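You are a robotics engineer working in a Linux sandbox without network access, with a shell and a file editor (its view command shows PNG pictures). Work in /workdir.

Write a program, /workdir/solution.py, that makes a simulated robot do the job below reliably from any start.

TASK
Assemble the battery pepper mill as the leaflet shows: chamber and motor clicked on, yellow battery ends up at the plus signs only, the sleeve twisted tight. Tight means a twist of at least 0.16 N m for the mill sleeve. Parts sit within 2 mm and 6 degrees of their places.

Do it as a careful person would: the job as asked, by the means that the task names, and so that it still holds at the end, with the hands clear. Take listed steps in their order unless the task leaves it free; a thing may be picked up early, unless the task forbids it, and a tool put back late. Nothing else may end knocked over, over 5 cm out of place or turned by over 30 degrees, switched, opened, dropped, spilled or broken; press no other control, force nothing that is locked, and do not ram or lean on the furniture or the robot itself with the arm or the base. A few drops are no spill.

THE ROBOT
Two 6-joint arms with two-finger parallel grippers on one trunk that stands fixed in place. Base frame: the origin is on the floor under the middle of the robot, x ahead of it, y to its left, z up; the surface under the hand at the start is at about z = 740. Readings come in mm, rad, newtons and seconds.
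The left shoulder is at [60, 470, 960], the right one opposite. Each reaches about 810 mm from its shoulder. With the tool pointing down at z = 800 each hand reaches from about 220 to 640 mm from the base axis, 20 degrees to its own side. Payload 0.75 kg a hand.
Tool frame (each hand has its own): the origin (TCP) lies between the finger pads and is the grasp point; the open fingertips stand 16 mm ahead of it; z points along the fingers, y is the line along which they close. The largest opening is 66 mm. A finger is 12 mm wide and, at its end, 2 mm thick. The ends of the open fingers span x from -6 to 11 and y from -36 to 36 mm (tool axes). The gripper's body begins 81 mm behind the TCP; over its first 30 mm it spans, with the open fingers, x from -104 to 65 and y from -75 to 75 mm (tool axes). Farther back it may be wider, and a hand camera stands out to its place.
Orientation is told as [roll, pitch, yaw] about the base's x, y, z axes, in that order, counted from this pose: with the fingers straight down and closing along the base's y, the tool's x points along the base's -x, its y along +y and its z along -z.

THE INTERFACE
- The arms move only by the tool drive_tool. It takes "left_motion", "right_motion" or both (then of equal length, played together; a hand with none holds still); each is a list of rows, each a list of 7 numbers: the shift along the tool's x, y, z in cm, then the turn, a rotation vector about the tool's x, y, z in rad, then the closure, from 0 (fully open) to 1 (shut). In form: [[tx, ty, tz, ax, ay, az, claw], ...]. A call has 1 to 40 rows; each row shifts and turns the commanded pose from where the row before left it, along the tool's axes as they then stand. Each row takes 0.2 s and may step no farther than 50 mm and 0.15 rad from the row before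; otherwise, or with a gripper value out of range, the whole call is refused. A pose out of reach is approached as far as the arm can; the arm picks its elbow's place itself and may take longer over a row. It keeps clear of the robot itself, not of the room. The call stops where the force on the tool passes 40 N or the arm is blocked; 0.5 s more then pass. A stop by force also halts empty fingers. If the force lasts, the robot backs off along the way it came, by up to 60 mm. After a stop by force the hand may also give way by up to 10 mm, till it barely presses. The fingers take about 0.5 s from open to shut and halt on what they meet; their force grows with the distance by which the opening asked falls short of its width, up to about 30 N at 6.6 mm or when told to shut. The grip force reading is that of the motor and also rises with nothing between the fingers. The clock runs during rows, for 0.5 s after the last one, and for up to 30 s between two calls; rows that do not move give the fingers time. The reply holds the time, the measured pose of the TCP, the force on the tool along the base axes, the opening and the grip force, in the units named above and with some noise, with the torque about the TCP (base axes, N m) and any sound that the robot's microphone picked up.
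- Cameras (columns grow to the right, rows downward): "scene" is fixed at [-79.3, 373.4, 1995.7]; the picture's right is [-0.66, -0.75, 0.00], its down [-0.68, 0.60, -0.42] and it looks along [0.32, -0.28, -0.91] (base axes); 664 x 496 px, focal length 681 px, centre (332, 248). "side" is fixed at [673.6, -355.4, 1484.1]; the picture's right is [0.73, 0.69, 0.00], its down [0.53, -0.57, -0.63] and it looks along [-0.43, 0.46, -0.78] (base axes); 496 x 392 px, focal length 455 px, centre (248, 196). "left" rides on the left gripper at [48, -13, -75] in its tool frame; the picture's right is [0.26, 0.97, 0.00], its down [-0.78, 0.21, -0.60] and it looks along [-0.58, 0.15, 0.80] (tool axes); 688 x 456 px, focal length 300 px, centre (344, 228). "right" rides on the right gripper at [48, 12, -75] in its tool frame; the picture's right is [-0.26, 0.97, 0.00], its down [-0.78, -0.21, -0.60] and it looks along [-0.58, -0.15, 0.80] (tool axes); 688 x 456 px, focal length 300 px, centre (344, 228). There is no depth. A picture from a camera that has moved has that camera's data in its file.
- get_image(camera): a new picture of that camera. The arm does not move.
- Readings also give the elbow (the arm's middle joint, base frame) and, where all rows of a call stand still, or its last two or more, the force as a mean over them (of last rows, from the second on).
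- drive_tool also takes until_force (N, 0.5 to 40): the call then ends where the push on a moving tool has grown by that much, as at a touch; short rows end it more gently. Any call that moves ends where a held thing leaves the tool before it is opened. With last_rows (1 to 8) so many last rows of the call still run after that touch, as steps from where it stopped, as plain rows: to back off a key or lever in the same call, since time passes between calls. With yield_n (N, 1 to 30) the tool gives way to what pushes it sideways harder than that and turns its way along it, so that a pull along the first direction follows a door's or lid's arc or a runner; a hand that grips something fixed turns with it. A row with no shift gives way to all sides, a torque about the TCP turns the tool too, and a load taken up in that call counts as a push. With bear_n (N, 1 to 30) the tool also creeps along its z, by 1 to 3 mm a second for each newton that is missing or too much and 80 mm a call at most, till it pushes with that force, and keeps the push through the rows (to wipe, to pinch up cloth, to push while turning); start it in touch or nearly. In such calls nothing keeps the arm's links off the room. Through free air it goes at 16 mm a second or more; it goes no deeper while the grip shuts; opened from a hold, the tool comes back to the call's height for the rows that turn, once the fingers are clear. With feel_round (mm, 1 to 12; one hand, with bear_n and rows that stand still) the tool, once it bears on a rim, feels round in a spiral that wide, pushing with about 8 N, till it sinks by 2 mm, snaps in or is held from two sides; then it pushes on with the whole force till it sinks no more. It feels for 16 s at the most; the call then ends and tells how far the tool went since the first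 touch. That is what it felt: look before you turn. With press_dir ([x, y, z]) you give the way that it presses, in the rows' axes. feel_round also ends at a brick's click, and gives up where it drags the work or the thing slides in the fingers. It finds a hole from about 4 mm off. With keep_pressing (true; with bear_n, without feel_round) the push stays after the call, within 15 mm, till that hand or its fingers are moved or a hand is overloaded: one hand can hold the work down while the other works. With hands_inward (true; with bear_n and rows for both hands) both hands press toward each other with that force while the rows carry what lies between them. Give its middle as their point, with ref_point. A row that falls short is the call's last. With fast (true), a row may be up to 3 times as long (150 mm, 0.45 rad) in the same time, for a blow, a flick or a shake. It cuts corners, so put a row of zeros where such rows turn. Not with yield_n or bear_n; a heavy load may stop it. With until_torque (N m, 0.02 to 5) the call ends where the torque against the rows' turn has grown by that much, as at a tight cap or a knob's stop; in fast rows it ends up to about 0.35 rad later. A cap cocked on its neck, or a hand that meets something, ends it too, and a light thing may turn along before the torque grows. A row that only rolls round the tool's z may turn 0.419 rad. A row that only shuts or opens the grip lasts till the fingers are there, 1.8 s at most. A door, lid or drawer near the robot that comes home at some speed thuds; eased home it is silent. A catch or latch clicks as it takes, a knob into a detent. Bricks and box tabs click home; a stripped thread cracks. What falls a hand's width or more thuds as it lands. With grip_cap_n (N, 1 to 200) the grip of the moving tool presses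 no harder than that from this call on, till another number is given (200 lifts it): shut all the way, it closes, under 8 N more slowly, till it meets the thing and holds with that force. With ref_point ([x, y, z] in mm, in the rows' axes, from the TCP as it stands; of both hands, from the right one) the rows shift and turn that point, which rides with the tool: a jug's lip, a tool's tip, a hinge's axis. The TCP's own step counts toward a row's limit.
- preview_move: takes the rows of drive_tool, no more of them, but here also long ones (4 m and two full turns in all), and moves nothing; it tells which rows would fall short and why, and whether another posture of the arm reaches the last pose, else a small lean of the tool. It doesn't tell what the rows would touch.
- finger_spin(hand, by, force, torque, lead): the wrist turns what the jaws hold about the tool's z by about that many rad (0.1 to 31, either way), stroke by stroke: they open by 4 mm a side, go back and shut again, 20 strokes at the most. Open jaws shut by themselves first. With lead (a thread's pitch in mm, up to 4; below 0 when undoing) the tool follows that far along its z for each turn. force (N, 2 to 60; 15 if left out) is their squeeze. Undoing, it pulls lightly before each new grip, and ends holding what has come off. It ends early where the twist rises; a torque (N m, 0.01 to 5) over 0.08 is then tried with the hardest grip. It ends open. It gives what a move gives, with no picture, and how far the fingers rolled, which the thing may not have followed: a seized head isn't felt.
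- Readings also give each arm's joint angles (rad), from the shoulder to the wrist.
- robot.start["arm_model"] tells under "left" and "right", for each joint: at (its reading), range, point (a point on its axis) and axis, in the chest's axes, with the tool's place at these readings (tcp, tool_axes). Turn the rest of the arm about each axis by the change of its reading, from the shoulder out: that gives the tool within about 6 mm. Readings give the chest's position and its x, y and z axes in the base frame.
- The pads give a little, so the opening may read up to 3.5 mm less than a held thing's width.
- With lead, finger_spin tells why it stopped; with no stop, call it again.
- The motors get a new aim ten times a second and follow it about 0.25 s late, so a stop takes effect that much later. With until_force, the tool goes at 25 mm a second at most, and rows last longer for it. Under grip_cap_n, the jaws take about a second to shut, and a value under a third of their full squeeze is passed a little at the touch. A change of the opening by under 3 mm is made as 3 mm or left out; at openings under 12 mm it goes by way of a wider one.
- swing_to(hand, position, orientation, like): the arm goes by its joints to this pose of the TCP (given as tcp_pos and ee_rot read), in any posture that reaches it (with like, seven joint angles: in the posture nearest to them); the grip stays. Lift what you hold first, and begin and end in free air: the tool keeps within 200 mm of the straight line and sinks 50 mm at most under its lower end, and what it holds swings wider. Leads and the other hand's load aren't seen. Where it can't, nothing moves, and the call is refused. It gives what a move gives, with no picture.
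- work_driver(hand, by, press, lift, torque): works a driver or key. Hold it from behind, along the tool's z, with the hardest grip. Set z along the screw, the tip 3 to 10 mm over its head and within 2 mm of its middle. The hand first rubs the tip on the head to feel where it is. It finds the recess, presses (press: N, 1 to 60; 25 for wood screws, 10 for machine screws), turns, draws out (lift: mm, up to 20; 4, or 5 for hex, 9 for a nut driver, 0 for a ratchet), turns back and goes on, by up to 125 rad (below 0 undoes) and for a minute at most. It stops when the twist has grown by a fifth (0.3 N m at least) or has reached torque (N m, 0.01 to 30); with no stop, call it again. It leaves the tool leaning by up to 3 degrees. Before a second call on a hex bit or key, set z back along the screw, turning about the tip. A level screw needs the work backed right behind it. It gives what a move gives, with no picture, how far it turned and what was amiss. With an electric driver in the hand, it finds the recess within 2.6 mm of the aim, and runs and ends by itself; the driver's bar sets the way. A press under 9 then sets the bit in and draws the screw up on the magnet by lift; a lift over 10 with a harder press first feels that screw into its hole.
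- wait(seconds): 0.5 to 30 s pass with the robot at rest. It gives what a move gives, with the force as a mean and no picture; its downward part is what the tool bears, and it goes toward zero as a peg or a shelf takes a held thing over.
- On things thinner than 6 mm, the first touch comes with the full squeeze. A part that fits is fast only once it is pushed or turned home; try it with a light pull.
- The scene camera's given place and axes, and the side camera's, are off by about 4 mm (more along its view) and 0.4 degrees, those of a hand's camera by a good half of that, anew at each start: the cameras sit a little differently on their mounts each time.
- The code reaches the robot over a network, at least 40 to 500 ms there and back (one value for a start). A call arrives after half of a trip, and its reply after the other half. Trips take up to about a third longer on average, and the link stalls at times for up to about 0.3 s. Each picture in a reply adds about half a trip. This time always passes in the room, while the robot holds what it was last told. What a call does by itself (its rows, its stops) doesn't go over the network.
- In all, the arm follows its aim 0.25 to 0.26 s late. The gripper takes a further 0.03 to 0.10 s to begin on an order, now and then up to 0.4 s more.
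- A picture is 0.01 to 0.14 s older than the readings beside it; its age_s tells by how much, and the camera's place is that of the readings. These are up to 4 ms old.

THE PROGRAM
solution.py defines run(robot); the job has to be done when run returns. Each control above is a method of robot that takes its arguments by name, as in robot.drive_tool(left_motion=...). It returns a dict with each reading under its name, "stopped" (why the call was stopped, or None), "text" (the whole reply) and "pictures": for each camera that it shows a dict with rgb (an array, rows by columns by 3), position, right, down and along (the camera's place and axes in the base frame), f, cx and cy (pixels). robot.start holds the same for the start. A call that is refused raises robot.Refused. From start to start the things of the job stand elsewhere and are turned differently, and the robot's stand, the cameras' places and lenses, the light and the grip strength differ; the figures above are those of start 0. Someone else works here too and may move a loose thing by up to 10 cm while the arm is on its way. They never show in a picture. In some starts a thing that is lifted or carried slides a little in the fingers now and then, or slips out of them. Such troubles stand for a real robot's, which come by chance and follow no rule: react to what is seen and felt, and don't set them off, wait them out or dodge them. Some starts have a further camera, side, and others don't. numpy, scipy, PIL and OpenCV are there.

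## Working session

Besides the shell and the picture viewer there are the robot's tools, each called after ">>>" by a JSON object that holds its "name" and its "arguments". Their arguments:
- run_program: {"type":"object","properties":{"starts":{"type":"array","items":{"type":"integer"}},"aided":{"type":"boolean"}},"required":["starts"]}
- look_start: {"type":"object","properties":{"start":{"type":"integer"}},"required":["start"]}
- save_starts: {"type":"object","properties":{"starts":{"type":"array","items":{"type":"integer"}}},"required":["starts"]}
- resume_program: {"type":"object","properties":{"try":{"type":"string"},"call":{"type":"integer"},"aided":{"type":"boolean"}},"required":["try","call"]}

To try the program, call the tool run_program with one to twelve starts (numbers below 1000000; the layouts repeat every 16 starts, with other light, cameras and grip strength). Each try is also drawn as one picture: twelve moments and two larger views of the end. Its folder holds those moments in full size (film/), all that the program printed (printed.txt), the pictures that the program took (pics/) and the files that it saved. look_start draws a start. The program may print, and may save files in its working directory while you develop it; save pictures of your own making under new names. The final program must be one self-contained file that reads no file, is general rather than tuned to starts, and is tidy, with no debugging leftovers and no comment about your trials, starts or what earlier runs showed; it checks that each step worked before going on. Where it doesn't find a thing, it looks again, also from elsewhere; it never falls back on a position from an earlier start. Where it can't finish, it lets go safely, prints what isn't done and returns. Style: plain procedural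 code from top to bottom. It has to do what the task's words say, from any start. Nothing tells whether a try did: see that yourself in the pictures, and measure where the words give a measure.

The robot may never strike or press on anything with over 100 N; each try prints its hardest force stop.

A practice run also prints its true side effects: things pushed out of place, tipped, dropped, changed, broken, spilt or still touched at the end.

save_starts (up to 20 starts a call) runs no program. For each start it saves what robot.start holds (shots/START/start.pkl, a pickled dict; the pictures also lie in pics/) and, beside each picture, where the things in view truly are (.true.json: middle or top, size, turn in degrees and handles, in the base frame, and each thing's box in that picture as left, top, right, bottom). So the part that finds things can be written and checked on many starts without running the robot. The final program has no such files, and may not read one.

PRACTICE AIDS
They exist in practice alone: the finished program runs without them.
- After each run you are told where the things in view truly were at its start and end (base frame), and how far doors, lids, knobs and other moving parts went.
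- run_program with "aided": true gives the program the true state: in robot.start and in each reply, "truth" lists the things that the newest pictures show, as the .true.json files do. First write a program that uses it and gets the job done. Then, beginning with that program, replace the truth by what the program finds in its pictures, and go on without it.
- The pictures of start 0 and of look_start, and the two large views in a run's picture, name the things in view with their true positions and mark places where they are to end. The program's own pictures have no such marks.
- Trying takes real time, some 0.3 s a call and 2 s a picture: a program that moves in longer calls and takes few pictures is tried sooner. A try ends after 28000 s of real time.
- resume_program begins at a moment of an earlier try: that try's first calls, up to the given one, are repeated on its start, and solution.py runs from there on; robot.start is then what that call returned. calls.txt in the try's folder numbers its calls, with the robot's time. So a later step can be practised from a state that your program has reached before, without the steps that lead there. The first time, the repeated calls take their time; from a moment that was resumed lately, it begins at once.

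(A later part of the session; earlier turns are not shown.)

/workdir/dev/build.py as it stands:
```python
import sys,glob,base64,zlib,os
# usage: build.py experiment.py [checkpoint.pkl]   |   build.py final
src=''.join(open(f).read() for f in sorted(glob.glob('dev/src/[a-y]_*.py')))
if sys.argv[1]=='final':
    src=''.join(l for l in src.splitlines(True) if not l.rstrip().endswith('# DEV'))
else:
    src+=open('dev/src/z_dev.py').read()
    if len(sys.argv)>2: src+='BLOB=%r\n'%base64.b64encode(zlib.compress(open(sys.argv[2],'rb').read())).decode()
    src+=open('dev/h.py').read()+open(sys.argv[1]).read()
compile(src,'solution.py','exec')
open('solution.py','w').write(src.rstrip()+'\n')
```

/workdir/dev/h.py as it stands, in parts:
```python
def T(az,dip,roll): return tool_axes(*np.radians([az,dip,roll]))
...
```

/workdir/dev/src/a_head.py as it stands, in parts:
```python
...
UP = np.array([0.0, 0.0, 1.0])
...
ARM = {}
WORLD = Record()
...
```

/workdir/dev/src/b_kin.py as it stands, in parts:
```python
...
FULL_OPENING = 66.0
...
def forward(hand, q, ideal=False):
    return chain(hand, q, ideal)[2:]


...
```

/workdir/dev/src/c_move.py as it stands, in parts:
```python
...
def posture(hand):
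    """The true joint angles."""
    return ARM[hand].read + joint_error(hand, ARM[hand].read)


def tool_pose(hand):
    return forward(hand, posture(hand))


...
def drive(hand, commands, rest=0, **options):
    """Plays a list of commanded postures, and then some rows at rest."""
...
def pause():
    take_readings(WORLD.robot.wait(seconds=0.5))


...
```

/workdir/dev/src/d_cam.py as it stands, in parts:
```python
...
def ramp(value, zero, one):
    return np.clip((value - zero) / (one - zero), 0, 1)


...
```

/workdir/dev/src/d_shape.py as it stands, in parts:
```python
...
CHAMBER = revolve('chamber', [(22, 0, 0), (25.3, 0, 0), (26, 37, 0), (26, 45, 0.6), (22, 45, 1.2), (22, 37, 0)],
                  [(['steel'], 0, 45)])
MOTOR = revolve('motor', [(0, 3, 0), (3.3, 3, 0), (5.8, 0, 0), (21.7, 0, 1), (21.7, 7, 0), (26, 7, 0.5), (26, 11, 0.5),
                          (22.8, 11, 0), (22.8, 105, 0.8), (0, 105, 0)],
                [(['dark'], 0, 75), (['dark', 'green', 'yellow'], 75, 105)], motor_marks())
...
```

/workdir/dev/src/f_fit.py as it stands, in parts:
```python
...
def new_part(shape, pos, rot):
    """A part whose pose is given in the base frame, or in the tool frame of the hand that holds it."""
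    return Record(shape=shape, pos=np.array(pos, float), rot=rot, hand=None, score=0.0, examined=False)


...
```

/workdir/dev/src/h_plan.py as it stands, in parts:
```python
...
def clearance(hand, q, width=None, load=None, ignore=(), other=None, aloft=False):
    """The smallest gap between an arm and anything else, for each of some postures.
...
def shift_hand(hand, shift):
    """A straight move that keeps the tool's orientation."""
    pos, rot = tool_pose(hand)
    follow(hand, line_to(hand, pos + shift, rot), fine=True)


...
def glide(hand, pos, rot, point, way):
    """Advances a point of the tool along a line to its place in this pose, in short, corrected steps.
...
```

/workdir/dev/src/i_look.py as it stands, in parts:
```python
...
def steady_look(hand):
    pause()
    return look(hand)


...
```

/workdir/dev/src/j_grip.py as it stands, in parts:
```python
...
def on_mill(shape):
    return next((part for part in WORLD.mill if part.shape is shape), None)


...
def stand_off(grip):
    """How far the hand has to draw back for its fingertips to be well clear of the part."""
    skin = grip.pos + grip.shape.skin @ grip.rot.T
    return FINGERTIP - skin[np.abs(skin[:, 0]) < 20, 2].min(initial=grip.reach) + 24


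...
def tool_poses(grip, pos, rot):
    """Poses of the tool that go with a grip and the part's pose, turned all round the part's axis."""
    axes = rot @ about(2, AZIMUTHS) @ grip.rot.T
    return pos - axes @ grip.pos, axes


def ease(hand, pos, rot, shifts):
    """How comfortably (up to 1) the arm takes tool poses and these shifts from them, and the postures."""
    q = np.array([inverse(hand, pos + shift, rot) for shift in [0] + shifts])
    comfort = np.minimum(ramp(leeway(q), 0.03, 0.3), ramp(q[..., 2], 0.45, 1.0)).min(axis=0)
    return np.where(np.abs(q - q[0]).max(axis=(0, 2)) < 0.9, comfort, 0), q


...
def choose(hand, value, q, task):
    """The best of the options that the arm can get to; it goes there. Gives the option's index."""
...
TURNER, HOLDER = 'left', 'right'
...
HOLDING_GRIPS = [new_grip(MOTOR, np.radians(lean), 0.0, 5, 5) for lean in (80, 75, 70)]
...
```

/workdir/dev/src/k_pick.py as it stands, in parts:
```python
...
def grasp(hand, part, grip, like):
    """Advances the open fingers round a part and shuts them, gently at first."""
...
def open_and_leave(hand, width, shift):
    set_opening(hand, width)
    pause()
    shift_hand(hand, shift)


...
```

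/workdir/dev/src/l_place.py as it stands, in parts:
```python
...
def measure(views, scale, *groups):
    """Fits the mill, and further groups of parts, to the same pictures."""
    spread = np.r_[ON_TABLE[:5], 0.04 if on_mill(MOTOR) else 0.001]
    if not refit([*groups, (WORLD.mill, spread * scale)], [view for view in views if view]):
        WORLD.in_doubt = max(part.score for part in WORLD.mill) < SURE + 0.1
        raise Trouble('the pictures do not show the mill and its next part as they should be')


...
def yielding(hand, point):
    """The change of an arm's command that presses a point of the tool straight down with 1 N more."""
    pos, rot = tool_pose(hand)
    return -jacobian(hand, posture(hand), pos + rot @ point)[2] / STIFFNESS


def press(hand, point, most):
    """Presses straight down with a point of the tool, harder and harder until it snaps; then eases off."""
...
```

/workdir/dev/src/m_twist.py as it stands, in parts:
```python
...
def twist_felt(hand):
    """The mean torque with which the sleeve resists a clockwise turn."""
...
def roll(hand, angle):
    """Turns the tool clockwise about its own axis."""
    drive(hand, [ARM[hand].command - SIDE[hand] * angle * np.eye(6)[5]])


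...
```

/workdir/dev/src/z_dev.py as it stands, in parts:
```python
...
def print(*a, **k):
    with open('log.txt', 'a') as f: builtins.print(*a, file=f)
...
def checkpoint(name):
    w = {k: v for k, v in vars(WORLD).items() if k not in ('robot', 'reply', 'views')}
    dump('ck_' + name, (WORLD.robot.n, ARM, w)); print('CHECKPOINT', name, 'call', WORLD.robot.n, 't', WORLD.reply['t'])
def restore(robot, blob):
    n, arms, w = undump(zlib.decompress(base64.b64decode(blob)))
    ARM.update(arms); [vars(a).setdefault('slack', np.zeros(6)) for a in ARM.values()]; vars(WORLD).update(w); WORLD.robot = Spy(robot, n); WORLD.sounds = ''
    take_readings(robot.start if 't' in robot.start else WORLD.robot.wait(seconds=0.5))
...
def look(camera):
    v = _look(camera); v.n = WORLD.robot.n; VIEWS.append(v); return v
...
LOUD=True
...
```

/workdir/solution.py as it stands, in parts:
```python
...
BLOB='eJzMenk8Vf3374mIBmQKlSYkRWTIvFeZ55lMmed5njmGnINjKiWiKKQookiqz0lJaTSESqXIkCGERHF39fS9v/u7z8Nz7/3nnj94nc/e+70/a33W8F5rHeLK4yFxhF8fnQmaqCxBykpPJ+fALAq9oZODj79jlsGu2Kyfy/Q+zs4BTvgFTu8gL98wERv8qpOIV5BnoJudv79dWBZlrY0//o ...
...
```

```bash
cd /workdir; cat runs/025_start0/log.txt | cut -c1-220
```

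```text
DEV fit [('sleeve', 0.46, 498), ('foot', 0.3, 89), ('burr ring', 0.0, 0), ('burr shaft', 0.0, 0), ('chamber', 0.64, 79), ('motor', 0.14, 51), ('battery', 0.0, 0), ('battery', 0.0, 0), ('battery', 0.0, 0), ('battery', 0.0
DEV off seat sleeve [ 0.3 -0.2 -0.4] 0.3 0.46 498 
-0.42118862884092323
DEV fit [('foot', 0.31, 161), ('burr ring', 0.31, 18), ('burr shaft', 0.05, 15), ('chamber', 0.7, 151), ('motor', 0.29, 94), ('battery', 0.0, 0), ('battery', 0.0, 0), ('battery', 0.0, 0), ('battery', 0.0, 0), ('sleeve', 
DEV glide 76.5(1.9,0.0|-1) 70.2(1.3,0.0|5) 62.4(1.0,0.0|5) 54.3(0.9,0.0|5) 45.7(1.0,0.0|5) 38.2(0.6,0.0|5) 30.2(0.3,0.0|5) 22.7(0.5,0.0|5) 16.8(0.6,0.0|5) 12.1(0.4,0.0|6) 9.2(0.2,0.0|5) 6.5(0.4,0.0|5) 5.0(0.4,0.0|5) 3.3(
DEV centre c0.4,-0.1
DEV closed sleeve 49.6 28.2
CHECKPOINT grip call 790 t 917.2
free -0.009 lag 0.0049 tw 0.020 [369.2 134.9 934.1] [-0.  0.  6.]
press10 -0.011 lag 0.0063 tw 0.003 [369.4 134.9 933.9] [ 1. -2. 17.]
run 0.386 lag 0.0093 tw 0.021 [370.1 135.3 933.5] [-4.  4. 13.]
run 0.786 lag 0.0101 tw 0.027 [370.3 135.3 933.1] [-3.  2. 12.]
run 1.192 lag 0.0043 tw 0.027 [370.4 135.7 932.8] [ 2. -2. 17.]
run 1.588 lag 0.0073 tw 0.008 [370.4 135.5 932.4] [-2.  3. 12.]
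run 1.990 lag 0.0054 tw 0.026 [370.3 135.5 932. ] [ 1. -1. 15.]
run 2.390 lag 0.0055 tw 0.019 [369.6 135.3 931.5] [-3.  3. 12.]
run 2.790 lag 0.0054 tw 0.039 [369.5 135.6 931.1] [ 3. -4. 16.]
run 3.187 lag 0.0087 tw 0.031 [369.4 136.2 931.2] [ 2. -3. 15.]
seat 3.291 lag 0.0046 tw 0.035 [369.4 136.3 931.2] [-1.  2. 13.]
seat 3.386 lag 0.0099 tw 0.053 [369.5 136.4 931.2] [-2.  0. 14.]
seat 3.488 lag 0.0079 tw 0.043 [369.7 136.5 931.2] [-1.  1. 12.]
seat 3.587 lag 0.0089 tw 0.051 [370.1 136.5 930.9] [-0.  0. 14.]
press14 3.596 lag 0.0003 tw 0.054 [370.  136.6 930.8] [ 3. -4. 21.]
seat 3.665 lag 0.0104 tw 0.053 [370.  136.7 930.8] [-2.  2. 17.]
seat 3.754 lag 0.0017 tw 0.046 [370.  136.9 930.8] [ 1. -0. 19.]
seat 3.833 lag 0.0029 tw 0.039 [370.1 136.9 930.8] [ 1. -1. 18.]
seat 3.911 lag 0.0048 tw 0.034 [370.2 137.  930.7] [ 1. -1. 21.]
pic 5 right load 885
press18 3.911 lag 0.0048 tw -0.019 [370.3 136.9 930.7] [-2.  1. 22.]
seat 3.990 lag 0.0053 tw 0.048 [370.4 136.9 930.7] [-1.  1. 22.]
seat 4.070 lag 0.0055 tw 0.043 [370.5 136.9 930.6] [-1.  1. 22.]
seat 4.148 lag 0.0082 tw 0.023 [370.5 136.9 930.6] [-3.  1. 22.]
seat 4.229 lag 0.0065 tw 0.048 [370.6 136.9 930.6] [-2.  1. 22.]
pic 6 right load 911
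press22 4.229 lag 0.0064 tw 0.055 [370.4 136.9 930.4] [ 1. -1. 28.]
seat 4.304 lag 0.0121 tw 0.016 [370.4 136.9 930.4] [-2.  2. 27.]
seat 4.385 lag 0.0110 tw 0.016 [370.2 137.  930.4] [ 2. -2. 29.]
seat 4.469 lag 0.0067 tw 0.024 [370.1 137.1 930.3] [ 2. -2. 29.]
seat 4.547 lag 0.0084 tw 0.026 [370.  137.2 930.3] [ 2. -2. 28.]
pic 7 right load 937
press26 4.549 lag 0.0070 tw 0.011 [370.1 137.1 930.2] [-4.  3. 28.]
seat 4.628 lag 0.0082 tw 0.016 [369.9 137.3 930. ] [-1.  1. 30.]
seat 4.707 lag 0.0084 tw 0.023 [369.9 137.3 929.9] [-4.  4. 28.]
seat 4.787 lag 0.0091 tw 0.005 [369.8 137.5 929.6] [ 1. -1. 31.]
seat 4.863 lag 0.0132 tw 0.033 [369.8 137.4 929.3] [ 2. -1. 32.]
pic 8 right load 963
```

```bash
cd /workdir; cat >> dev/src/m_twist.py <<'EOF'
def hold_flange(rise=0.0):
    """Takes the mill from the side, by the motor's flange just under the sleeve."""
    motor, turner = on_mill(MOTOR), posture(TURNER)
    choices = []
    for grip in HOLDING_GRIPS:
        pos, rot = tool_poses(grip, motor.pos, np.eye(3))
        value, q = ease(HOLDER, pos, rot, [-stand_off(grip) * rot[..., 2]])
        good = value > 0
        if good.any():
            value[good] *= np.minimum(*(ramp(clearance(HOLDER, p[good], FULL_OPENING, ignore=WORLD.mill, other=turner), 3, 20) for p in q))
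        choices.append((value.max(), value, q, grip))
    _, value, q, grip = max(choices, key=lambda choice: choice[0])
    best = choose(HOLDER, value, q[1], 'hold the mill')
    measure([steady_look(HOLDER)], 1.0)
    grasp(HOLDER, new_part(CHAMBER, motor.pos + rise * UP, motor.rot), grip, forward(HOLDER, q[0, best])[1])


EOF
cat > dev/e10.py <<'EOF'
def yaws():
    look('right'); return ' '.join('%s %.0f z%.1f'%(t['name'][-6:],t['yaw'],t['centre'][2]) for t in WORLD.robot.truth if t['name'] in ('mill foot','pepper chamber','motor unit','mill sleeve'))
def rep(tag,y=True,h='left'):
    t=twist_felt(h); a=ARM[h]
    print(tag,'%.0f lag %.4f tw %.3f R %.2f'%(np.degrees(2.7-a.read[5]),a.read[5]-a.command[5],t,ARM['right'].moment[2]),tool_pose(h)[0].round(1),a.force.round(),yaws() if y else '')
@guarded
def run(robot):
    global LOUD; LOUD=2
    restore(robot,BLOB)
    h='left'; a=ARM[h]; rep('free'); way=yielding(h,np.zeros(3))
    drive(h,[a.command+6*way],rest=2); rep('press6')
    for k in range(4): roll(h,0.8); rep('run')
    hold_flange(-14); pause(); checkpoint('held'); rep('held')
    for load in (6,14,22):
        for k in range(7): roll(h,0.06); rep('seat',k%3==0)
        drive(h,[a.command+8*way],rest=2); rep('press%d'%(load+8))
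EOF
python3 dev/build.py dev/e10.py runs/025_start0/ck_grip.pkl
```

```text
(no output)
```

>>> {"name": "resume_program", "arguments": {"try": "025_start0", "call": 790, "aided": true}}

```text
start 0: the program ran to its end; ended at 1113 s after 198 calls; force stops 0; side effects: mill chamber is still touched; mill head is still touched; picture: runs/026_start0/film.png
truly, at the start (base frame, mm): mill foot middle [371.0, 133.0, 760.0], turned -82.0 degrees; burr ring middle [425.0, 332.0, 758.0], turned 138.0 degrees; burr shaft middle [440.0, 98.0, 769.0], turned -61.0 degrees; battery middle [305.0, -5.0, 757.0], turned -95.0 degrees; battery middle [301.0, -51.0, 757.0], turned -95.0 degrees; battery middle [296.0, -97.0, 757.0], turned -95.0 degrees; battery middle [292.0, -143.0, 757.0], turned -95.0 degrees; pepper chamber middle [394.0, 264.0, 772.0], turned -75.0 degrees; motor unit middle [269.0, 162.0, 764.0], turned 60.0 degrees; mill sleeve middle [430.0, -88.0, 776.0], turned -155.0 degrees; grinder parts board middle [343.0, 349.0, 745.0], turned -109.0 degrees; battery parts board middle [348.0, -78.0, 749.0], turned -95.0 degrees; leaflet middle [635.0, 142.0, 873.0], turned -87.0 degrees; milk chocolate middle [295.0, -355.0, 748.0], turned -87.0 degrees; mint chocolate middle [220.0, -355.0, 748.0], turned -93.0 degrees; marshmallow pack middle [380.0, -352.0, 752.0], turned -94.0 degrees
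truly, at the end (base frame, mm): mill foot middle [373.0, 138.0, 760.0], turned -108.0 degrees; burr ring middle [372.0, 138.0, 773.0], turned 72.0 degrees; burr shaft middle [372.0, 138.0, 794.0], turned -86.0 degrees; pepper chamber middle [373.0, 138.0, 796.0], turned -111.0 degrees; motor unit middle [373.0, 138.0, 864.0], turned 57.0 degrees; mill sleeve middle [373.0, 138.0, 896.0], turned -40.0 degrees; battery parts board middle [348.0, -80.0, 749.0], turned -95.0 degrees; grinder parts board middle [343.0, 349.0, 745.0], turned -109.0 degrees; leaflet middle [635.0, 142.0, 873.0], turned -87.0 degrees
truly, parts that move: brown pizza box left front ear turns from 90 (shut) to 0 (open) degrees: -0 at the start, -0 to -0 on the way, -0 at the end; brown pizza box left side turns from 90 (shut) to 0 (open) degrees: 0 at the start, 0 to 0 on the way, 0 at the end; brown pizza box left back ear turns from 90 (shut) to 0 (open) degrees: 0 at the start, 0 to 0 on the way, 0 at the end; brown pizza box front wall turns from 90 (shut) to 0 (open) degrees: -0 at the start, -0 to -0 on the way, -0 at the end; brown pizza box wall top turns from 90 (shut) to 0 (open) degrees: -0 at the start, -0 to -0 on the way, -0 at the end; brown pizza box inner wall turns from 90 (shut) to 0 (open) degrees: 0 at the start, 0 to 0 on the way, 0 at the end
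```

```bash
cd /workdir; cat runs/026_start0/log.txt | cut -c1-220
```

```text
free -1 lag 0.0051 tw 0.010 R 0.04 [369.3 135.1 934. ] [-0. -1.  5.] l foot -80 z760.0 hamber -83 z797.0 r unit 135 z865.0 sleeve -145 z899.0
press6 -1 lag 0.0068 tw 0.002 R 0.05 [369.6 135.  933.9] [-4.  3.  9.] l foot -80 z760.0 hamber -83 z796.0 r unit 135 z865.0 sleeve -145 z899.0
run 45 lag 0.0073 tw 0.013 R 0.04 [369.9 135.7 933. ] [ 2. -3. 14.] l foot -81 z760.0 hamber -84 z796.0 r unit 134 z865.0 sleeve 169 z898.0
run 91 lag 0.0102 tw 0.022 R 0.04 [370.1 135.2 932.5] [-1.  0.  9.] l foot -83 z760.0 hamber -86 z796.0 r unit 133 z865.0 sleeve 124 z897.0
run 137 lag 0.0092 tw 0.030 R 0.02 [370.  135.4 931.7] [-2.  2.  9.] l foot -86 z760.0 hamber -88 z796.0 r unit 130 z865.0 sleeve 78 z897.0
run 183 lag 0.0068 tw 0.030 R 0.01 [370.9 137.4 931.5] [-3.  4.  8.] l foot -108 z760.0 hamber -111 z797.0 r unit 107 z865.0 sleeve 32 z896.0
DEV fit [('foot', 0.1, 71), ('burr ring', 0.31, 45), ('burr shaft', 0.39, 63), ('chamber', 0.48, 110), ('motor', 0.38, 113), ('battery', 0.0, 0), ('battery', 0.0, 0), ('battery', 0.0, 0), ('battery', 0.0, 0), ('sleeve', 
DEV glide 75.5(20.5,0.0|11) 75.8(10.3,0.0|-1) 75.7(4.2,0.0|-2) 75.3(1.3,0.0|-2) 68.9(1.7,0.0|11) 60.3(1.0,0.0|12) 52.1(1.0,0.0|11) 43.6(0.6,0.0|10) 35.8(0.9,0.0|12) 28.8(0.1,0.0|13) 21.1(1.3,0.0|13) 16.2(0.5,0.0|14) 11.9
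DEV centre c0.4,0.2
DEV closed chamber 47.6 29.1
CHECKPOINT held call 851 t 980.9
held 183 lag 0.0054 tw 0.033 R -0.07 [371.  137.8 931.3] [1. 1. 9.] l foot -108 z760.0 hamber -111 z796.0 r unit 107 z865.0 sleeve 32 z896.0
seat 186 lag 0.0165 tw 0.130 R -0.16 [371.1 137.8 931.1] [ 4. -3. 14.] l foot -108 z760.0 hamber -111 z796.0 r unit 107 z865.0 sleeve 29 z896.0
seat 189 lag 0.0172 tw 0.134 R -0.12 [371.  137.9 931. ] [ 4. -3. 14.] 
seat 193 lag 0.0075 tw 0.074 R -0.11 [371.2 138.2 931. ] [-1.  3.  7.] 
seat 196 lag 0.0150 tw 0.100 R -0.12 [371.1 138.2 930.9] [ 4. -4. 13.] l foot -108 z760.0 hamber -111 z796.0 r unit 102 z865.0 sleeve 19 z896.0
seat 199 lag 0.0168 tw 0.131 R -0.09 [371.1 138.2 931. ] [-2.  3.  8.] 
seat 203 lag 0.0196 tw 0.124 R -0.16 [370.9 138.1 930.9] [ 3. -3. 13.] 
seat 206 lag 0.0155 tw 0.087 R -0.08 [371.  137.9 930.9] [-2.  2.  8.] l foot -108 z760.0 hamber -111 z796.0 r unit 95 z865.0 sleeve 8 z896.0
press14 207 lag 0.0105 tw 0.128 R -0.08 [370.9 138.  930.7] [ 3. -2. 20.] l foot -108 z760.0 hamber -111 z796.0 r unit 95 z864.0 sleeve 8 z896.0
seat 210 lag 0.0144 tw 0.130 R -0.12 [370.7 138.1 930.7] [ 3. -2. 21.] l foot -108 z760.0 hamber -111 z796.0 r unit 92 z864.0 sleeve 5 z896.0
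seat 213 lag 0.0151 tw 0.134 R -0.08 [370.8 137.9 930.7] [-4.  6. 14.] 
seat 217 lag 0.0143 tw 0.155 R -0.05 [370.8 137.9 930.7] [ 0.  1. 19.] 
seat 220 lag 0.0132 tw 0.140 R -0.08 [370.9 137.8 930.7] [-0.  2. 17.] l foot -108 z760.0 hamber -111 z796.0 r unit 85 z865.0 sleeve -5 z896.0
seat 223 lag 0.0178 tw 0.127 R -0.06 [370.9 137.8 930.6] [ 1.  2. 18.] 
seat 227 lag 0.0155 tw 0.131 R -0.07 [371.1 137.9 930.6] [ 1.  0. 19.] 
seat 230 lag 0.0153 tw 0.143 R -0.09 [371.1 137.8 930.6] [ 0.  1. 18.] l foot -108 z760.0 hamber -111 z796.0 r unit 77 z864.0 sleeve -16 z896.0
press22 231 lag 0.0105 tw 0.069 R -0.05 [370.9 137.9 930.4] [ 2. -1. 28.] l foot -108 z760.0 hamber -111 z796.0 r unit 77 z864.0 sleeve -16 z896.0
seat 234 lag 0.0144 tw 0.131 R -0.09 [370.6 138.2 930.5] [ 3. -1. 29.] l foot -108 z760.0 hamber -111 z796.0 r unit 74 z864.0 sleeve -19 z896.0
seat 237 lag 0.0139 tw 0.121 R -0.10 [370.7 138.2 930.4] [-2.  2. 26.] 
seat 241 lag 0.0123 tw 0.091 R -0.07 [370.8 138.2 930.4] [-1.  2. 26.] 
seat 244 lag 0.0162 tw 0.121 R -0.08 [370.8 138.2 930.4] [-2.  3. 26.] l foot -108 z760.0 hamber -111 z796.0 r unit 66 z864.0 sleeve -29 z896.0
seat 247 lag 0.0162 tw 0.123 R -0.10 [370.7 138.2 930.3] [ 2.  0. 27.] 
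seat 251 lag 0.0150 tw 0.121 R -0.07 [370.8 138.2 930.3] [-1.  2. 26.] 
seat 255 lag 0.0127 tw 0.096 R -0.08 [370.9 138.2 930.2] [-1.  1. 26.] l foot -108 z760.0 hamber -111 z796.0 r unit 57 z864.0 sleeve -40 z896.0
press30 255 lag 0.0080 tw 0.055 R -0.06 [370.5 138.5 928.7] [ 0.  0. 33.] l foot -108 z760.0 hamber -111 z796.0 r unit 57 z864.0 sleeve -40 z896.0
```

```bash
cd /workdir
cat > dev/e10.py <<'EOF'
def yaws():
    look('right'); T={t['name']:t for t in WORLD.robot.truth}
    y=[T[k]['yaw'] if k in T else np.nan for k in ('pepper chamber','motor unit','mill sleeve')]
    return 'ch %.0f mo %.0f sl %.0f rel %.0f'%(*y,(80-y[2]+y[1])%360)
def rep(tag,y=True,h='left'):
    t=twist_felt(h); a=ARM[h]
    print(tag,'%.0f lag %.4f tw %.3f R %.2f'%(np.degrees(2.7-a.read[5]),a.read[5]-a.command[5],t,ARM['right'].moment[2]),tool_pose(h)[0].round(1),a.force.round(),yaws() if y else '')
@guarded
def run(robot):
    global LOUD; LOUD=0
    restore(robot,BLOB)
    h='left'; a=ARM[h]
    for rise in (-4,-2,0,2,4):
        open_and_leave('right',66,-40*tool_pose('right')[1][:,2]); hold_flange(rise)
        print('RISE',rise,tool_pose('right')[0]-WORLD.mill[0].pos,np.degrees(np.arcsin(tool_pose('right')[1][2]))); rep('held')
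        for k in range(6): roll(h,0.06); rep('seat',k in(2,5))
        roll(h,-0.04)
EOF
python3 dev/build.py dev/e10.py runs/026_start0/ck_held.pkl
```

```text
(no output)
```

>>> {"name": "resume_program", "arguments": {"try": "026_start0", "call": 851, "aided": true}}

```text
start 0: the program ran to its end; ended at 1309 s after 334 calls; force stops 0; side effects: mill chamber is still touched; mill motor is still touched; mill head is still touched; picture: runs/027_start0/film.png
truly, at the start (base frame, mm): mill foot middle [371.0, 133.0, 760.0], turned -82.0 degrees; burr ring middle [425.0, 332.0, 758.0], turned 138.0 degrees; burr shaft middle [440.0, 98.0, 769.0], turned -61.0 degrees; battery middle [305.0, -5.0, 757.0], turned -95.0 degrees; battery middle [301.0, -51.0, 757.0], turned -95.0 degrees; battery middle [296.0, -97.0, 757.0], turned -95.0 degrees; battery middle [292.0, -143.0, 757.0], turned -95.0 degrees; pepper chamber middle [394.0, 264.0, 772.0], turned -75.0 degrees; motor unit middle [269.0, 162.0, 764.0], turned 60.0 degrees; mill sleeve middle [430.0, -88.0, 776.0], turned -155.0 degrees; grinder parts board middle [343.0, 349.0, 745.0], turned -109.0 degrees; battery parts board middle [348.0, -78.0, 749.0], turned -95.0 degrees; leaflet middle [635.0, 142.0, 873.0], turned -87.0 degrees; milk chocolate middle [295.0, -355.0, 748.0], turned -87.0 degrees; mint chocolate middle [220.0, -355.0, 748.0], turned -93.0 degrees; marshmallow pack middle [380.0, -352.0, 752.0], turned -94.0 degrees
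truly, at the end (base frame, mm): mill foot middle [374.0, 138.0, 760.0], turned -115.0 degrees; burr ring middle [374.0, 138.0, 773.0], turned 65.0 degrees; burr shaft middle [374.0, 138.0, 794.0], turned -93.0 degrees; pepper chamber middle [374.0, 138.0, 796.0], turned -118.0 degrees; motor unit middle [374.0, 137.0, 864.0], turned 41.0 degrees; mill sleeve middle [374.0, 137.0, 896.0], turned -59.0 degrees; grinder parts board middle [343.0, 349.0, 745.0], turned -109.0 degrees; battery parts board middle [348.0, -80.0, 749.0], turned -95.0 degrees; leaflet middle [635.0, 142.0, 873.0], turned -87.0 degrees
truly, parts that move: brown pizza box left side turns from 90 (shut) to 0 (open) degrees: 0 at the start, 0 to 0 on the way, 0 at the end; brown pizza box left back ear turns from 90 (shut) to 0 (open) degrees: 0 at the start, 0 to 0 on the way, 0 at the end; brown pizza box left front ear turns from 90 (shut) to 0 (open) degrees: -0 at the start, -0 to -0 on the way, -0 at the end; brown pizza box left lid wing turns from 90 (shut) to 0 (open) degrees: 0 at the start, 0 to 0 on the way, 0 at the end
```

```bash
cd /workdir; cat runs/027_start0/log.txt | cut -c1-220
```

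```text
DEV closed chamber 49.0 28.8
RISE -4 [-0.34 -3.22 73.44] [-70.05   0.45 -19.95]
held 183 lag 0.0049 tw 0.028 R -0.11 [371.2 137.5 931.2] [-0.  1. 11.] ch -111 mo 107 sl 32 rel 155
seat 186 lag 0.0181 tw 0.175 R -0.21 [371.1 137.6 931.1] [ 5. -3. 13.] 
seat 189 lag 0.0176 tw 0.172 R -0.16 [371.  137.7 931.1] [ 4. -3. 13.] 
seat 193 lag 0.0113 tw 0.122 R -0.09 [370.8 138.1 931.1] [-6.  7.  4.] ch -111 mo 105 sl 22 rel 163
seat 196 lag 0.0203 tw 0.142 R -0.10 [370.8 138.  931. ] [ 1. -0. 11.] 
seat 199 lag 0.0183 tw 0.124 R -0.10 [370.8 137.9 931. ] [ 1. -0. 11.] 
seat 203 lag 0.0134 tw 0.072 R 0.09 [371.  138.1 931. ] [-2.  2.  7.] ch -111 mo 99 sl 12 rel 167
DEV closed chamber 49.0 27.1
RISE -2 [-0.38 -3.33 75.66] [-69.8    0.14 -20.2 ]
held 201 lag 0.0051 tw -0.013 R -0.05 [370.8 136.9 931.1] [ 1.  1. 10.] ch -110 mo 100 sl 13 rel 167
seat 204 lag 0.0119 tw 0.135 R -0.14 [371.2 137.2 931.1] [-1.  4.  8.] 
seat 207 lag 0.0213 tw 0.125 R -0.11 [371.2 137.2 931.1] [-2.  3.  8.] 
seat 210 lag 0.0245 tw 0.242 R -0.20 [371.3 137.4 931. ] [ 4. -3. 13.] ch -110 mo 94 sl 4 rel 170
seat 214 lag 0.0279 tw 0.268 R -0.17 [371.3 137.4 931. ] [-2.  4.  7.] 
seat 217 lag 0.0214 tw 0.199 R -0.18 [371.6 137.7 931. ] [-2.  2.  8.] 
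seat 221 lag 0.0216 tw 0.275 R -0.28 [371.2 138.  930.9] [ 6. -6. 14.] ch -111 mo 90 sl -6 rel 176
   #1011 drive_tool {'grip_cap_n': 200}: heard: pop
DEV closed chamber 49.0 28.1
RISE 0 [-0.16 -2.81 78.3 ] [-70.1    0.12 -19.9 ]
held 219 lag 0.0058 tw 0.021 R 0.10 [370.9 137.6 930.8] [-1.  2.  9.] ch -110 mo 91 sl -5 rel 176
seat 222 lag 0.0218 tw 0.289 R -0.20 [371.3 138.  930.7] [ 5. -3. 13.] 
seat 225 lag 0.0238 tw 0.245 R -0.20 [371.3 138.1 930.7] [-2.  2.  8.] 
seat 229 lag 0.0233 tw 0.240 R -0.16 [371.5 138.1 930.7] [-2.  3.  7.] ch -111 mo 82 sl -14 rel 176
seat 232 lag 0.0222 tw 0.224 R -0.26 [371.3 138.1 930.6] [ 4. -2. 11.] 
seat 237 lag 0.0080 tw 0.088 R -0.11 [371.5 138.1 930.7] [-2.  2.  8.] 
seat 240 lag 0.0080 tw 0.119 R -0.07 [371.7 138.2 930.7] [-2.  3.  8.] ch -111 mo 71 sl -25 rel 176
DEV closed chamber 49.6 28.2
RISE 2 [-3.09 -2.76 80.96] [-69.76   0.08 -20.24]
held 238 lag -0.0010 tw -0.013 R -0.07 [370.5 137.3 930.5] [ 1.  2. 10.] ch -110 mo 73 sl -24 rel 177
seat 240 lag 0.0226 tw 0.266 R -0.26 [370.9 137.5 930.7] [-1.  2.  9.] 
seat 243 lag 0.0314 tw 0.397 R -0.20 [370.9 137.4 930.7] [-2.  4.  7.] 
seat 246 lag 0.0416 tw 0.508 R -0.33 [371.5 138.1 930.6] [-1.  4.  7.] ch -112 mo 68 sl -31 rel 179
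seat 249 lag 0.0478 tw 0.621 R -0.42 [372.5 138.6 930.4] [-1.  4.  7.] 
seat 252 lag 0.0493 tw 0.704 R -0.57 [373.2 139.4 930.4] [-1.  4.  7.] 
seat 255 lag 0.0650 tw 0.915 R -0.75 [373.1 139.1 930.2] [ 4. -1. 13.] ch -115 mo 62 sl -38 rel 180
DEV closed chamber 49.6 27.7
RISE 4 [-2.36 -2.98 81.88] [-70.18   0.21 -19.82]
held 256 lag 0.0012 tw -0.012 R 0.16 [371.5 138.2 930.4] [ 4. -2. 11.] ch -117 mo 60 sl -40 rel 180
seat 257 lag 0.0457 tw 0.587 R -0.54 [371.6 138.2 930.4] [ 4. -2. 13.] 
seat 262 lag 0.0245 tw 0.309 R -0.30 [371.2 137.4 930.2] [-0.  0.  9.] 
seat 266 lag 0.0207 tw 0.215 R -0.17 [371.3 137.7 930.3] [-2.  4.  6.] ch -118 mo 51 sl -49 rel 180
seat 269 lag 0.0209 tw 0.276 R -0.29 [371.8 138.1 930.3] [ 3. -3. 11.] 
seat 272 lag 0.0292 tw 0.335 R -0.26 [371.8 138.2 930.3] [ 3. -2. 11.] 
seat 276 lag 0.0267 tw 0.379 R -0.29 [371.6 138.  930.3] [-2.  5.  4.] ch -118 mo 41 sl -59 rel 180
```

```bash
cd /workdir
cat > dev/e10.py <<'EOF'
def yaws():
    look('right'); T={t['name']:t for t in WORLD.robot.truth}
    y=[T[k]['yaw'] if k in T else np.nan for k in ('pepper chamber','motor unit','mill sleeve')]
    return 'ch %.0f mo %.0f sl %.0f rel %.0f z '%(*y,(80-y[2]+y[1])%360)+' '.join('%.0f'%T[k]['centre'][2] for k in ('mill foot','pepper chamber','motor unit','mill sleeve') if k in T)
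def rep(tag,y=True,h='left'):
    t=twist_felt(h); a=ARM[h]
    print(tag,'%.1f lag %.4f tw %.3f R %.2f'%(np.degrees(2.7-a.read[5]),a.read[5]-a.command[5],t,ARM['right'].moment[2]),tool_pose(h)[0][2].round(1),a.force[2].round(),yaws() if y else '')
@guarded
def run(robot):
    global LOUD; LOUD=0
    restore(robot,BLOB)
    h='left'; a=ARM[h]; way=yielding(h,np.zeros(3))
    open_and_leave('right',66,-40*tool_pose('right')[1][:,2]); hold_flange(-1.7)
    print('RISE',tool_pose('right')[0]-WORLD.mill[0].pos); 
    drive(h,[a.command+14*way],rest=2); rep('held')
    for k in range(18): roll(h,0.06); rep('seat')
    drive(h,[a.command-18*way],rest=2); rep('eased'); pause(); checkpoint('tight')
    for k in range(14): roll(h,-0.05); rep('undo')
EOF
python3 dev/build.py dev/e10.py runs/026_start0/ck_held.pkl
```

```text
(no output)
```

>>> {"name": "resume_program", "arguments": {"try": "026_start0", "call": 851, "aided": true}}

```text
start 0: the program ran to its end; ended at 1192 s after 234 calls; force stops 0; side effects: mill chamber is still touched; mill motor is still touched; mill head is still touched; picture: runs/028_start0/film.png
truly, at the start (base frame, mm): mill foot middle [371.0, 133.0, 760.0], turned -82.0 degrees; burr ring middle [425.0, 332.0, 758.0], turned 138.0 degrees; burr shaft middle [440.0, 98.0, 769.0], turned -61.0 degrees; battery middle [305.0, -5.0, 757.0], turned -95.0 degrees; battery middle [301.0, -51.0, 757.0], turned -95.0 degrees; battery middle [296.0, -97.0, 757.0], turned -95.0 degrees; battery middle [292.0, -143.0, 757.0], turned -95.0 degrees; pepper chamber middle [394.0, 264.0, 772.0], turned -75.0 degrees; motor unit middle [269.0, 162.0, 764.0], turned 60.0 degrees; mill sleeve middle [430.0, -88.0, 776.0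], turned -155.0 degrees; grinder parts board middle [343.0, 349.0, 745.0], turned -109.0 degrees; battery parts board middle [348.0, -78.0, 749.0], turned -95.0 degrees; leaflet middle [635.0, 142.0, 873.0], turned -87.0 degrees; milk chocolate middle [295.0, -355.0, 748.0], turned -87.0 degrees; mint chocolate middle [220.0, -355.0, 748.0], turned -93.0 degrees; marshmallow pack middle [380.0, -352.0, 752.0], turned -94.0 degrees
truly, at the end (base frame, mm): mill foot middle [373.0, 139.0, 760.0], turned -108.0 degrees; burr ring middle [373.0, 138.0, 773.0], turned 72.0 degrees; burr shaft middle [373.0, 138.0, 794.0], turned -86.0 degrees; pepper chamber middle [373.0, 139.0, 797.0], turned -112.0 degrees; motor unit middle [373.0, 138.0, 865.0], turned 84.0 degrees; mill sleeve middle [373.0, 138.0, 896.0], turned 10.0 degrees; grinder parts board middle [343.0, 349.0, 745.0], turned -109.0 degrees; battery parts board middle [348.0, -80.0, 749.0], turned -95.0 degrees; leaflet middle [635.0, 142.0, 873.0], turned -87.0 degrees
```

```bash
cd /workdir; cat runs/028_start0/log.txt | cut -c1-220
```

```text
DEV closed chamber 49.0 29.5
RISE [-0.17 -3.91 77.27]
held 182.8 lag 0.0046 tw 0.112 R -0.07 930.9 28.0 ch -110 mo 108 sl 32 rel 156 z 760 796 864 896
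seat 185.6 lag 0.0159 tw 0.163 R -0.16 930.8 28.0 ch -110 mo 108 sl 29 rel 159 z 760 796 864 896
seat 188.8 lag 0.0210 tw 0.171 R -0.14 930.7 29.0 ch -110 mo 107 sl 26 rel 161 z 760 796 864 896
seat 192.8 lag 0.0110 tw 0.166 R -0.08 930.7 23.0 ch -110 mo 106 sl 22 rel 164 z 760 796 864 896
seat 196.1 lag 0.0138 tw 0.148 R -0.12 930.7 26.0 ch -110 mo 104 sl 19 rel 165 z 760 796 864 896
seat 199.2 lag 0.0197 tw 0.165 R -0.17 930.6 24.0 ch -111 mo 101 sl 16 rel 165 z 760 796 864 896
seat 203.0 lag 0.0130 tw 0.108 R -0.10 930.5 26.0 ch -111 mo 99 sl 12 rel 167 z 760 796 864 896
seat 206.4 lag 0.0133 tw 0.138 R -0.10 930.7 28.0 ch -111 mo 97 sl 8 rel 169 z 760 796 864 896
seat 210.0 lag 0.0114 tw 0.139 R -0.08 930.7 21.0 ch -111 mo 94 sl 5 rel 169 z 760 796 864 896
seat 212.7 lag 0.0239 tw 0.283 R -0.23 930.6 28.0 ch -111 mo 93 sl 2 rel 171 z 760 796 864 896
seat 216.0 lag 0.0264 tw 0.294 R -0.20 930.6 21.0 ch -111 mo 92 sl -1 rel 173 z 760 796 864 896
seat 219.6 lag 0.0239 tw 0.318 R -0.27 930.5 25.0 ch -111 mo 91 sl -5 rel 176 z 760 796 864 896
seat 222.7 lag 0.0294 tw 0.333 R -0.24 930.4 24.0 ch -111 mo 91 sl -8 rel 179 z 760 796 864 896
seat 226.1 lag 0.0304 tw 0.363 R -0.26 930.3 25.0 ch -111 mo 89 sl -11 rel 180 z 760 796 864 896
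seat 229.6 lag 0.0290 tw 0.398 R -0.33 930.2 27.0 ch -111 mo 86 sl -14 rel 180 z 760 796 864 896
seat 233.5 lag 0.0197 tw 0.219 R -0.13 929.8 23.0 ch -112 mo 82 sl -18 rel 180 z 760 796 864 896
seat 237.1 lag 0.0168 tw 0.188 R -0.16 929.7 26.0 ch -112 mo 79 sl -21 rel 180 z 760 796 864 896
seat 240.7 lag 0.0145 tw 0.131 R -0.15 929.7 24.0 ch -112 mo 75 sl -25 rel 180 z 760 796 864 896
seat 244.2 lag 0.0141 tw 0.141 R -0.13 929.7 24.0 ch -112 mo 72 sl -28 rel 180 z 760 796 864 896
eased 244.8 lag 0.0038 tw 0.088 R -0.04 930.1 1.0 ch -112 mo 71 sl -29 rel 180 z 760 797 865 896
CHECKPOINT tight call 1001 t 1117.1
undo 242.8 lag -0.0125 tw -0.140 R 0.06 930.0 3.0 ch -112 mo 73 sl -27 rel 180 z 760 797 865 896
undo 239.3 lag -0.0012 tw -0.102 R -0.02 930.1 3.0 ch -112 mo 75 sl -24 rel 179 z 760 797 865 896
undo 237.0 lag -0.0102 tw -0.169 R 0.09 930.1 4.0 ch -112 mo 77 sl -21 rel 178 z 760 797 865 896
undo 234.2 lag -0.0111 tw -0.203 R 0.13 930.0 10.0 ch -112 mo 79 sl -19 rel 178 z 760 796 865 896
undo 231.6 lag -0.0171 tw -0.258 R 0.18 930.1 4.0 ch -112 mo 81 sl -16 rel 177 z 760 797 865 896
undo 228.7 lag -0.0150 tw -0.285 R 0.17 930.1 5.0 ch -112 mo 82 sl -13 rel 175 z 760 797 865 896
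undo 226.1 lag -0.0208 tw -0.278 R 0.23 930.1 4.0 ch -112 mo 83 sl -11 rel 174 z 760 797 865 896
undo 223.3 lag -0.0215 tw -0.296 R 0.19 930.2 3.0 ch -112 mo 84 sl -8 rel 172 z 760 797 865 896
undo 220.5 lag -0.0229 tw -0.283 R 0.22 930.3 5.0 ch -112 mo 84 sl -5 rel 169 z 760 797 865 896
undo 217.4 lag -0.0190 tw -0.258 R 0.21 930.4 4.0 ch -112 mo 84 sl -2 rel 166 z 760 797 865 896
undo 214.6 lag -0.0200 tw -0.230 R 0.20 930.4 3.0 ch -112 mo 84 sl 1 rel 163 z 760 797 865 896
undo 211.6 lag -0.0166 tw -0.235 R 0.17 930.4 6.0 ch -112 mo 84 sl 4 rel 160 z 760 797 865 896
undo 208.5 lag -0.0129 tw -0.160 R 0.14 930.5 6.0 ch -112 mo 84 sl 7 rel 157 z 760 797 865 896
undo 205.4 lag -0.0099 tw -0.138 R 0.08 930.5 4.0 ch -112 mo 84 sl 10 rel 154 z 760 797 865 896
```

```bash
cd /workdir
python3 - <<'EOF'
s=open('dev/e10.py').read(); i=s.index('    open_and_leave')
open('dev/e10.py','w').write(s[:i]+'''    def pull():
        print('pull test'); shift_hand(h,6*UP); rep('lifted'); shift_hand(h,4*UP); rep('lifted')
        p,R=tool_pose(h); print(glide(h,p-14*UP,R,np.zeros(3),-UP)); rep('down'); WORLD.sounds=''
        press(h,np.zeros(3),36); rep('pressed')
    open_and_leave('right',66,-40*tool_pose('right')[1][:,2]); rep('free')
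    pull()
    hold_flange(-14)
    for k in range(12):
        drive(h,[a.command-3*way],rest=2); rep('up %d'%(3*k+3))
        if 'pop' in WORLD.sounds: break
    drive(h,[a.command+(3*k+3)*way],rest=2); rep('back')
    open_and_leave('right',66,-40*tool_pose('right')[1][:,2]); rep('free'); pause(); checkpoint('popped')
    LOUD=2
    press(h,np.zeros(3),36); rep('pressed')
    pull(); pull()
''')
EOF
python3 dev/build.py dev/e10.py runs/028_start0/ck_tight.pkl
```

```text
(no output)
```

>>> {"name": "resume_program", "arguments": {"try": "028_start0", "call": 1001, "aided": true}}

```text
start 0: the program ran to its end; ended at 1359 s after 242 calls; force stops 0; side effects: mill head is still touched; picture: runs/029_start0/film.png
truly, at the start (base frame, mm): mill foot middle [371.0, 133.0, 760.0], turned -82.0 degrees; burr ring middle [425.0, 332.0, 758.0], turned 138.0 degrees; burr shaft middle [440.0, 98.0, 769.0], turned -61.0 degrees; battery middle [305.0, -5.0, 757.0], turned -95.0 degrees; battery middle [301.0, -51.0, 757.0], turned -95.0 degrees; battery middle [296.0, -97.0, 757.0], turned -95.0 degrees; battery middle [292.0, -143.0, 757.0], turned -95.0 degrees; pepper chamber middle [394.0, 264.0, 772.0], turned -75.0 degrees; motor unit middle [269.0, 162.0, 764.0], turned 60.0 degrees; mill sleeve middle [430.0, -88.0, 776.0], turned -155.0 degrees; grinder parts board middle [343.0, 349.0, 745.0], turned -109.0 degrees; battery parts board middle [348.0, -78.0, 749.0], turned -95.0 degrees; leaflet middle [635.0, 142.0, 873.0], turned -87.0 degrees; milk chocolate middle [295.0, -355.0, 748.0], turned -87.0 degrees; mint chocolate middle [220.0, -355.0, 748.0], turned -93.0 degrees; marshmallow pack middle [380.0, -352.0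, 752.0], turned -94.0 degrees
truly, at the end (base frame, mm): mill foot middle [373.0, 133.0, 760.0], turned -107.0 degrees; burr ring middle [373.0, 133.0, 773.0], turned 73.0 degrees; burr shaft middle [380.0, 139.0, 795.0], turned -75.0 degrees; pepper chamber middle [373.0, 133.0, 797.0], turned -111.0 degrees; motor unit middle [356.0, 107.0, 879.0], turned 75.0 degrees; mill sleeve middle [369.0, 119.0, 905.0], turned -33.0 degrees; battery parts board middle [348.0, -80.0, 749.0], turned -95.0 degrees; grinder parts board middle [343.0, 349.0, 745.0], turned -109.0 degrees; leaflet middle [635.0, 142.0, 873.0], turned -87.0 degrees
truly, parts that move: brown pizza box left back ear turns from 90 (shut) to 0 (open) degrees: 0 at the start, 0 to 0 on the way, 0 at the end; brown pizza box left side turns from 90 (shut) to 0 (open) degrees: 0 at the start, 0 to 0 on the way, 0 at the end; brown pizza box left lid wing turns from 90 (shut) to 0 (open) degrees: 0 at the start, 0 to 0 on the way, 0 at the end
```

```bash
cd /workdir; cat runs/029_start0/log.txt | cut -c1-200
```

```text
free 245.1 lag -0.0024 tw 0.022 R -0.08 930.2 2.0 ch -112 mo 71 sl -29 rel 180 z 760 797 865 896
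pull test
lifted 245.1 lag -0.0012 tw -0.050 R -0.09 934.1 -8.0 ch -112 mo 71 sl -29 rel 180 z 764 800 869 900
lifted 245.1 lag -0.0018 tw -0.038 R -0.04 937.4 -9.0 ch -112 mo 71 sl -29 rel 180 z 767 804 872 903
6.773254230802991
down 245.0 lag -0.0011 tw -0.006 R -0.05 931.0 -5.0 ch -112 mo 71 sl -29 rel 180 z 761 797 865 897
DEV eased 36 [ 1.7 -1.7  1.9] [-6.1  6.4 -7.5]
pressed 244.9 lag 0.0042 tw -0.006 R -0.02 934.0 -6.0 ch -112 mo 71 sl -29 rel 180 z 764 800 869 900
DEV closed chamber 47.6 28.3
up 3 244.9 lag 0.0051 tw 0.013 R -0.05 936.3 -3.0 ch -112 mo 71 sl -29 rel 180 z 767 803 871 902
up 6 244.9 lag 0.0054 tw 0.008 R 0.01 936.9 -7.0 ch -112 mo 71 sl -29 rel 180 z 767 803 871 903
up 9 245.0 lag 0.0035 tw -0.012 R 0.01 937.3 -9.0 ch -112 mo 71 sl -29 rel 180 z 767 804 872 903
up 12 245.0 lag 0.0029 tw -0.004 R -0.02 937.9 -9.0 ch -112 mo 71 sl -29 rel 180 z 768 804 872 904
up 15 244.9 lag 0.0041 tw -0.003 R 0.01 938.7 -12.0 ch -112 mo 71 sl -29 rel 180 z 769 805 873 905
up 18 245.0 lag 0.0033 tw -0.027 R 0.05 940.0 -10.0 ch -112 mo 71 sl -29 rel 180 z 770 806 874 905
up 21 245.0 lag 0.0035 tw -0.021 R 0.09 942.1 -13.0 ch -113 mo 71 sl -29 rel 180 z 772 808 876 908
up 24 245.1 lag 0.0019 tw -0.027 R 0.07 943.7 -14.0 ch -113 mo 70 sl -30 rel 180 z 773 810 878 909
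up 27 245.1 lag 0.0016 tw -0.043 R 0.11 945.0 -14.0 ch -113 mo 70 sl -30 rel 180 z 775 811 879 910
   #1132 drive_tool {}: heard: pop
up 30 245.1 lag 0.0011 tw -0.027 R -0.05 963.0 -6.0 ch -112 mo 70 sl -30 rel 180 z 768 804 897 928
back 245.2 lag -0.0005 tw 0.019 R 0.01 944.7 3.0 ch -112 mo 70 sl -30 rel 180 z 763 800 879 910
free 245.2 lag 0.0001 tw 0.029 R 0.02 942.2 -0.0 ch -112 mo 70 sl -29 rel 179 z 760 797 876 907
CHECKPOINT popped call 1152 t 1272.7
DEV press 4 [ 0.1  0.1 -0.5] [0.1 0.  0.1] [-5.6  6.7  2. ]
DEV press 8 [ 0.   0.1 -0.7] [0.1 0.  0.1] [ 0.3  0.8 10.4]
DEV press 12 [ 0.1  0.  -0.8] [0.1 0.  0.1] [ 3.5 -4.5 16.6]
DEV press 16 [ 0.2  0.2 -0.9] [ 0.2 -0.  -0.1] [-1.9  2.8 15.8]
DEV press 20 [ 0.1 -0.2 -1.3] [ 0.2 -0.  -0.1] [-0.1  0.9 21.7]
DEV press 24 [ 0.8  1.1 -1.6] [ 0.4 -0.1  0. ] [-2.5  3.8 21.7]
DEV press 28 [ -2.9   4.3 -23.2] [ 2.5  2.2 -0. ] [ 3.8 -1.5 10.6]
DEV eased 28 [ -5.    0.7 -19.7] [ 0.2  1.  -8. ]
pressed 244.5 lag 0.0069 tw -0.025 R 0.07 924.2 -6.0 ch -109 mo 76 sl -32 rel 188 z 767 801 871 897
pull test
lifted 244.5 lag 0.0067 tw -0.018 R 0.01 932.2 -8.0 ch -111 mo 76 sl -32 rel 188 z 760 797 879 905
lifted 244.5 lag 0.0075 tw -0.016 R 0.04 936.2 -7.0 ch -111 mo 76 sl -32 rel 188 z 760 797 883 909
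DEV glide 14.0(0.0,0.0|-7) 12.6(0.9,0.0|-2) 9.1(0.6,0.0|-0) 9.1(0.1,2.3|-2) 7.7(0.4,0.0|-2) 7.7(0.4,1.9|-2) 7.8(0.6,3.9|-2) 7.8(0.6,5.9|-3) 7.9(0.6,7.9|-3) 8.0(0.6,10.0|-2) 8.2(1.4,12.2|-4)
8.181367859876332
down 244.7 lag 0.0049 tw 0.008 R 0.06 930.7 -2.0 ch -111 mo 75 sl -33 rel 188 z 760 797 877 903
DEV press 4 [-0.8 -0.  -0.2] [ 0.   0.2 -0. ] [ 3.  -3.  -4.1]
DEV press 8 [-0.6  0.5 -0.3] [ 0.1  0.1 -0. ] [ 4.9 -5.8  0. ]
DEV press 12 [-1.1  1.  -1.3] [ 0.5  0.3 -0.1] [-6.6  8.1 -3.5]
DEV press 16 [-1.2  1.4 -5.8] [ 0.9  0.7 -0.1] [-5.3  6.7 -2.4]
DEV press 20 [ -1.3   1.4 -13. ] [ 1.8  1.5 -0.1] [-8.7 10.8 -4.4]
DEV eased 20 [ 2.6 -2.5 -5.2] [ 3.9 -5.1 -5.3]
pressed 244.7 lag 0.0055 tw 0.033 R 0.04 927.4 -5.0 ch -111 mo 75 sl -33 rel 188 z 760 797 874 900
pull test
lifted 244.6 lag 0.0069 tw 0.020 R 0.02 935.3 -7.0 ch -111 mo 75 sl -33 rel 188 z 760 797 882 908
lifted 244.7 lag 0.0064 tw 0.025 R 0.05 939.4 -7.0 ch -111 mo 75 sl -33 rel 188 z 760 797 886 912
DEV glide 14.0(0.0,0.0|-7) 10.1(1.0,0.0|-1) 7.4(0.4,0.0|-3) 7.3(0.5,1.7|-2) 7.4(0.7,3.7|-3) 7.4(0.8,5.5|-2) 7.5(0.9,7.5|-2) 7.7(0.9,9.5|-2) 7.8(0.9,11.6|-2) 8.0(0.6,13.7|-2)
7.967710806598575
down 244.7 lag 0.0062 tw 0.006 R 0.02 934.1 -5.0 ch -111 mo 75 sl -33 rel 188 z 760 797 881 907
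DEV press 4 [-0.4 -0.1  0.1] [ 0.   0.1 -0. ] [ 6.5 -7.7 -1.2]
DEV press 8 [-1.2  2.  -1.4] [ 0.5  0.3 -0.2] [-0.9  1.9 -3.7]
DEV press 12 [-1.1  2.  -1.4] [ 0.5  0.3 -0.2] [-4.8  5.9 -2.4]
DEV press 16 [-1.7  1.8 -7.8] [ 1.1  1.  -0.3] [-8.2  9.2 -3.5]
DEV eased 16 [ 1.  -1.  -3.3] [ 2.2 -1.8 -8.4]
pressed 245.0 lag -0.0008 tw 0.010 R 0.04 932.6 -7.0 ch -111 mo 75 sl -33 rel 188 z 760 797 879 905
```

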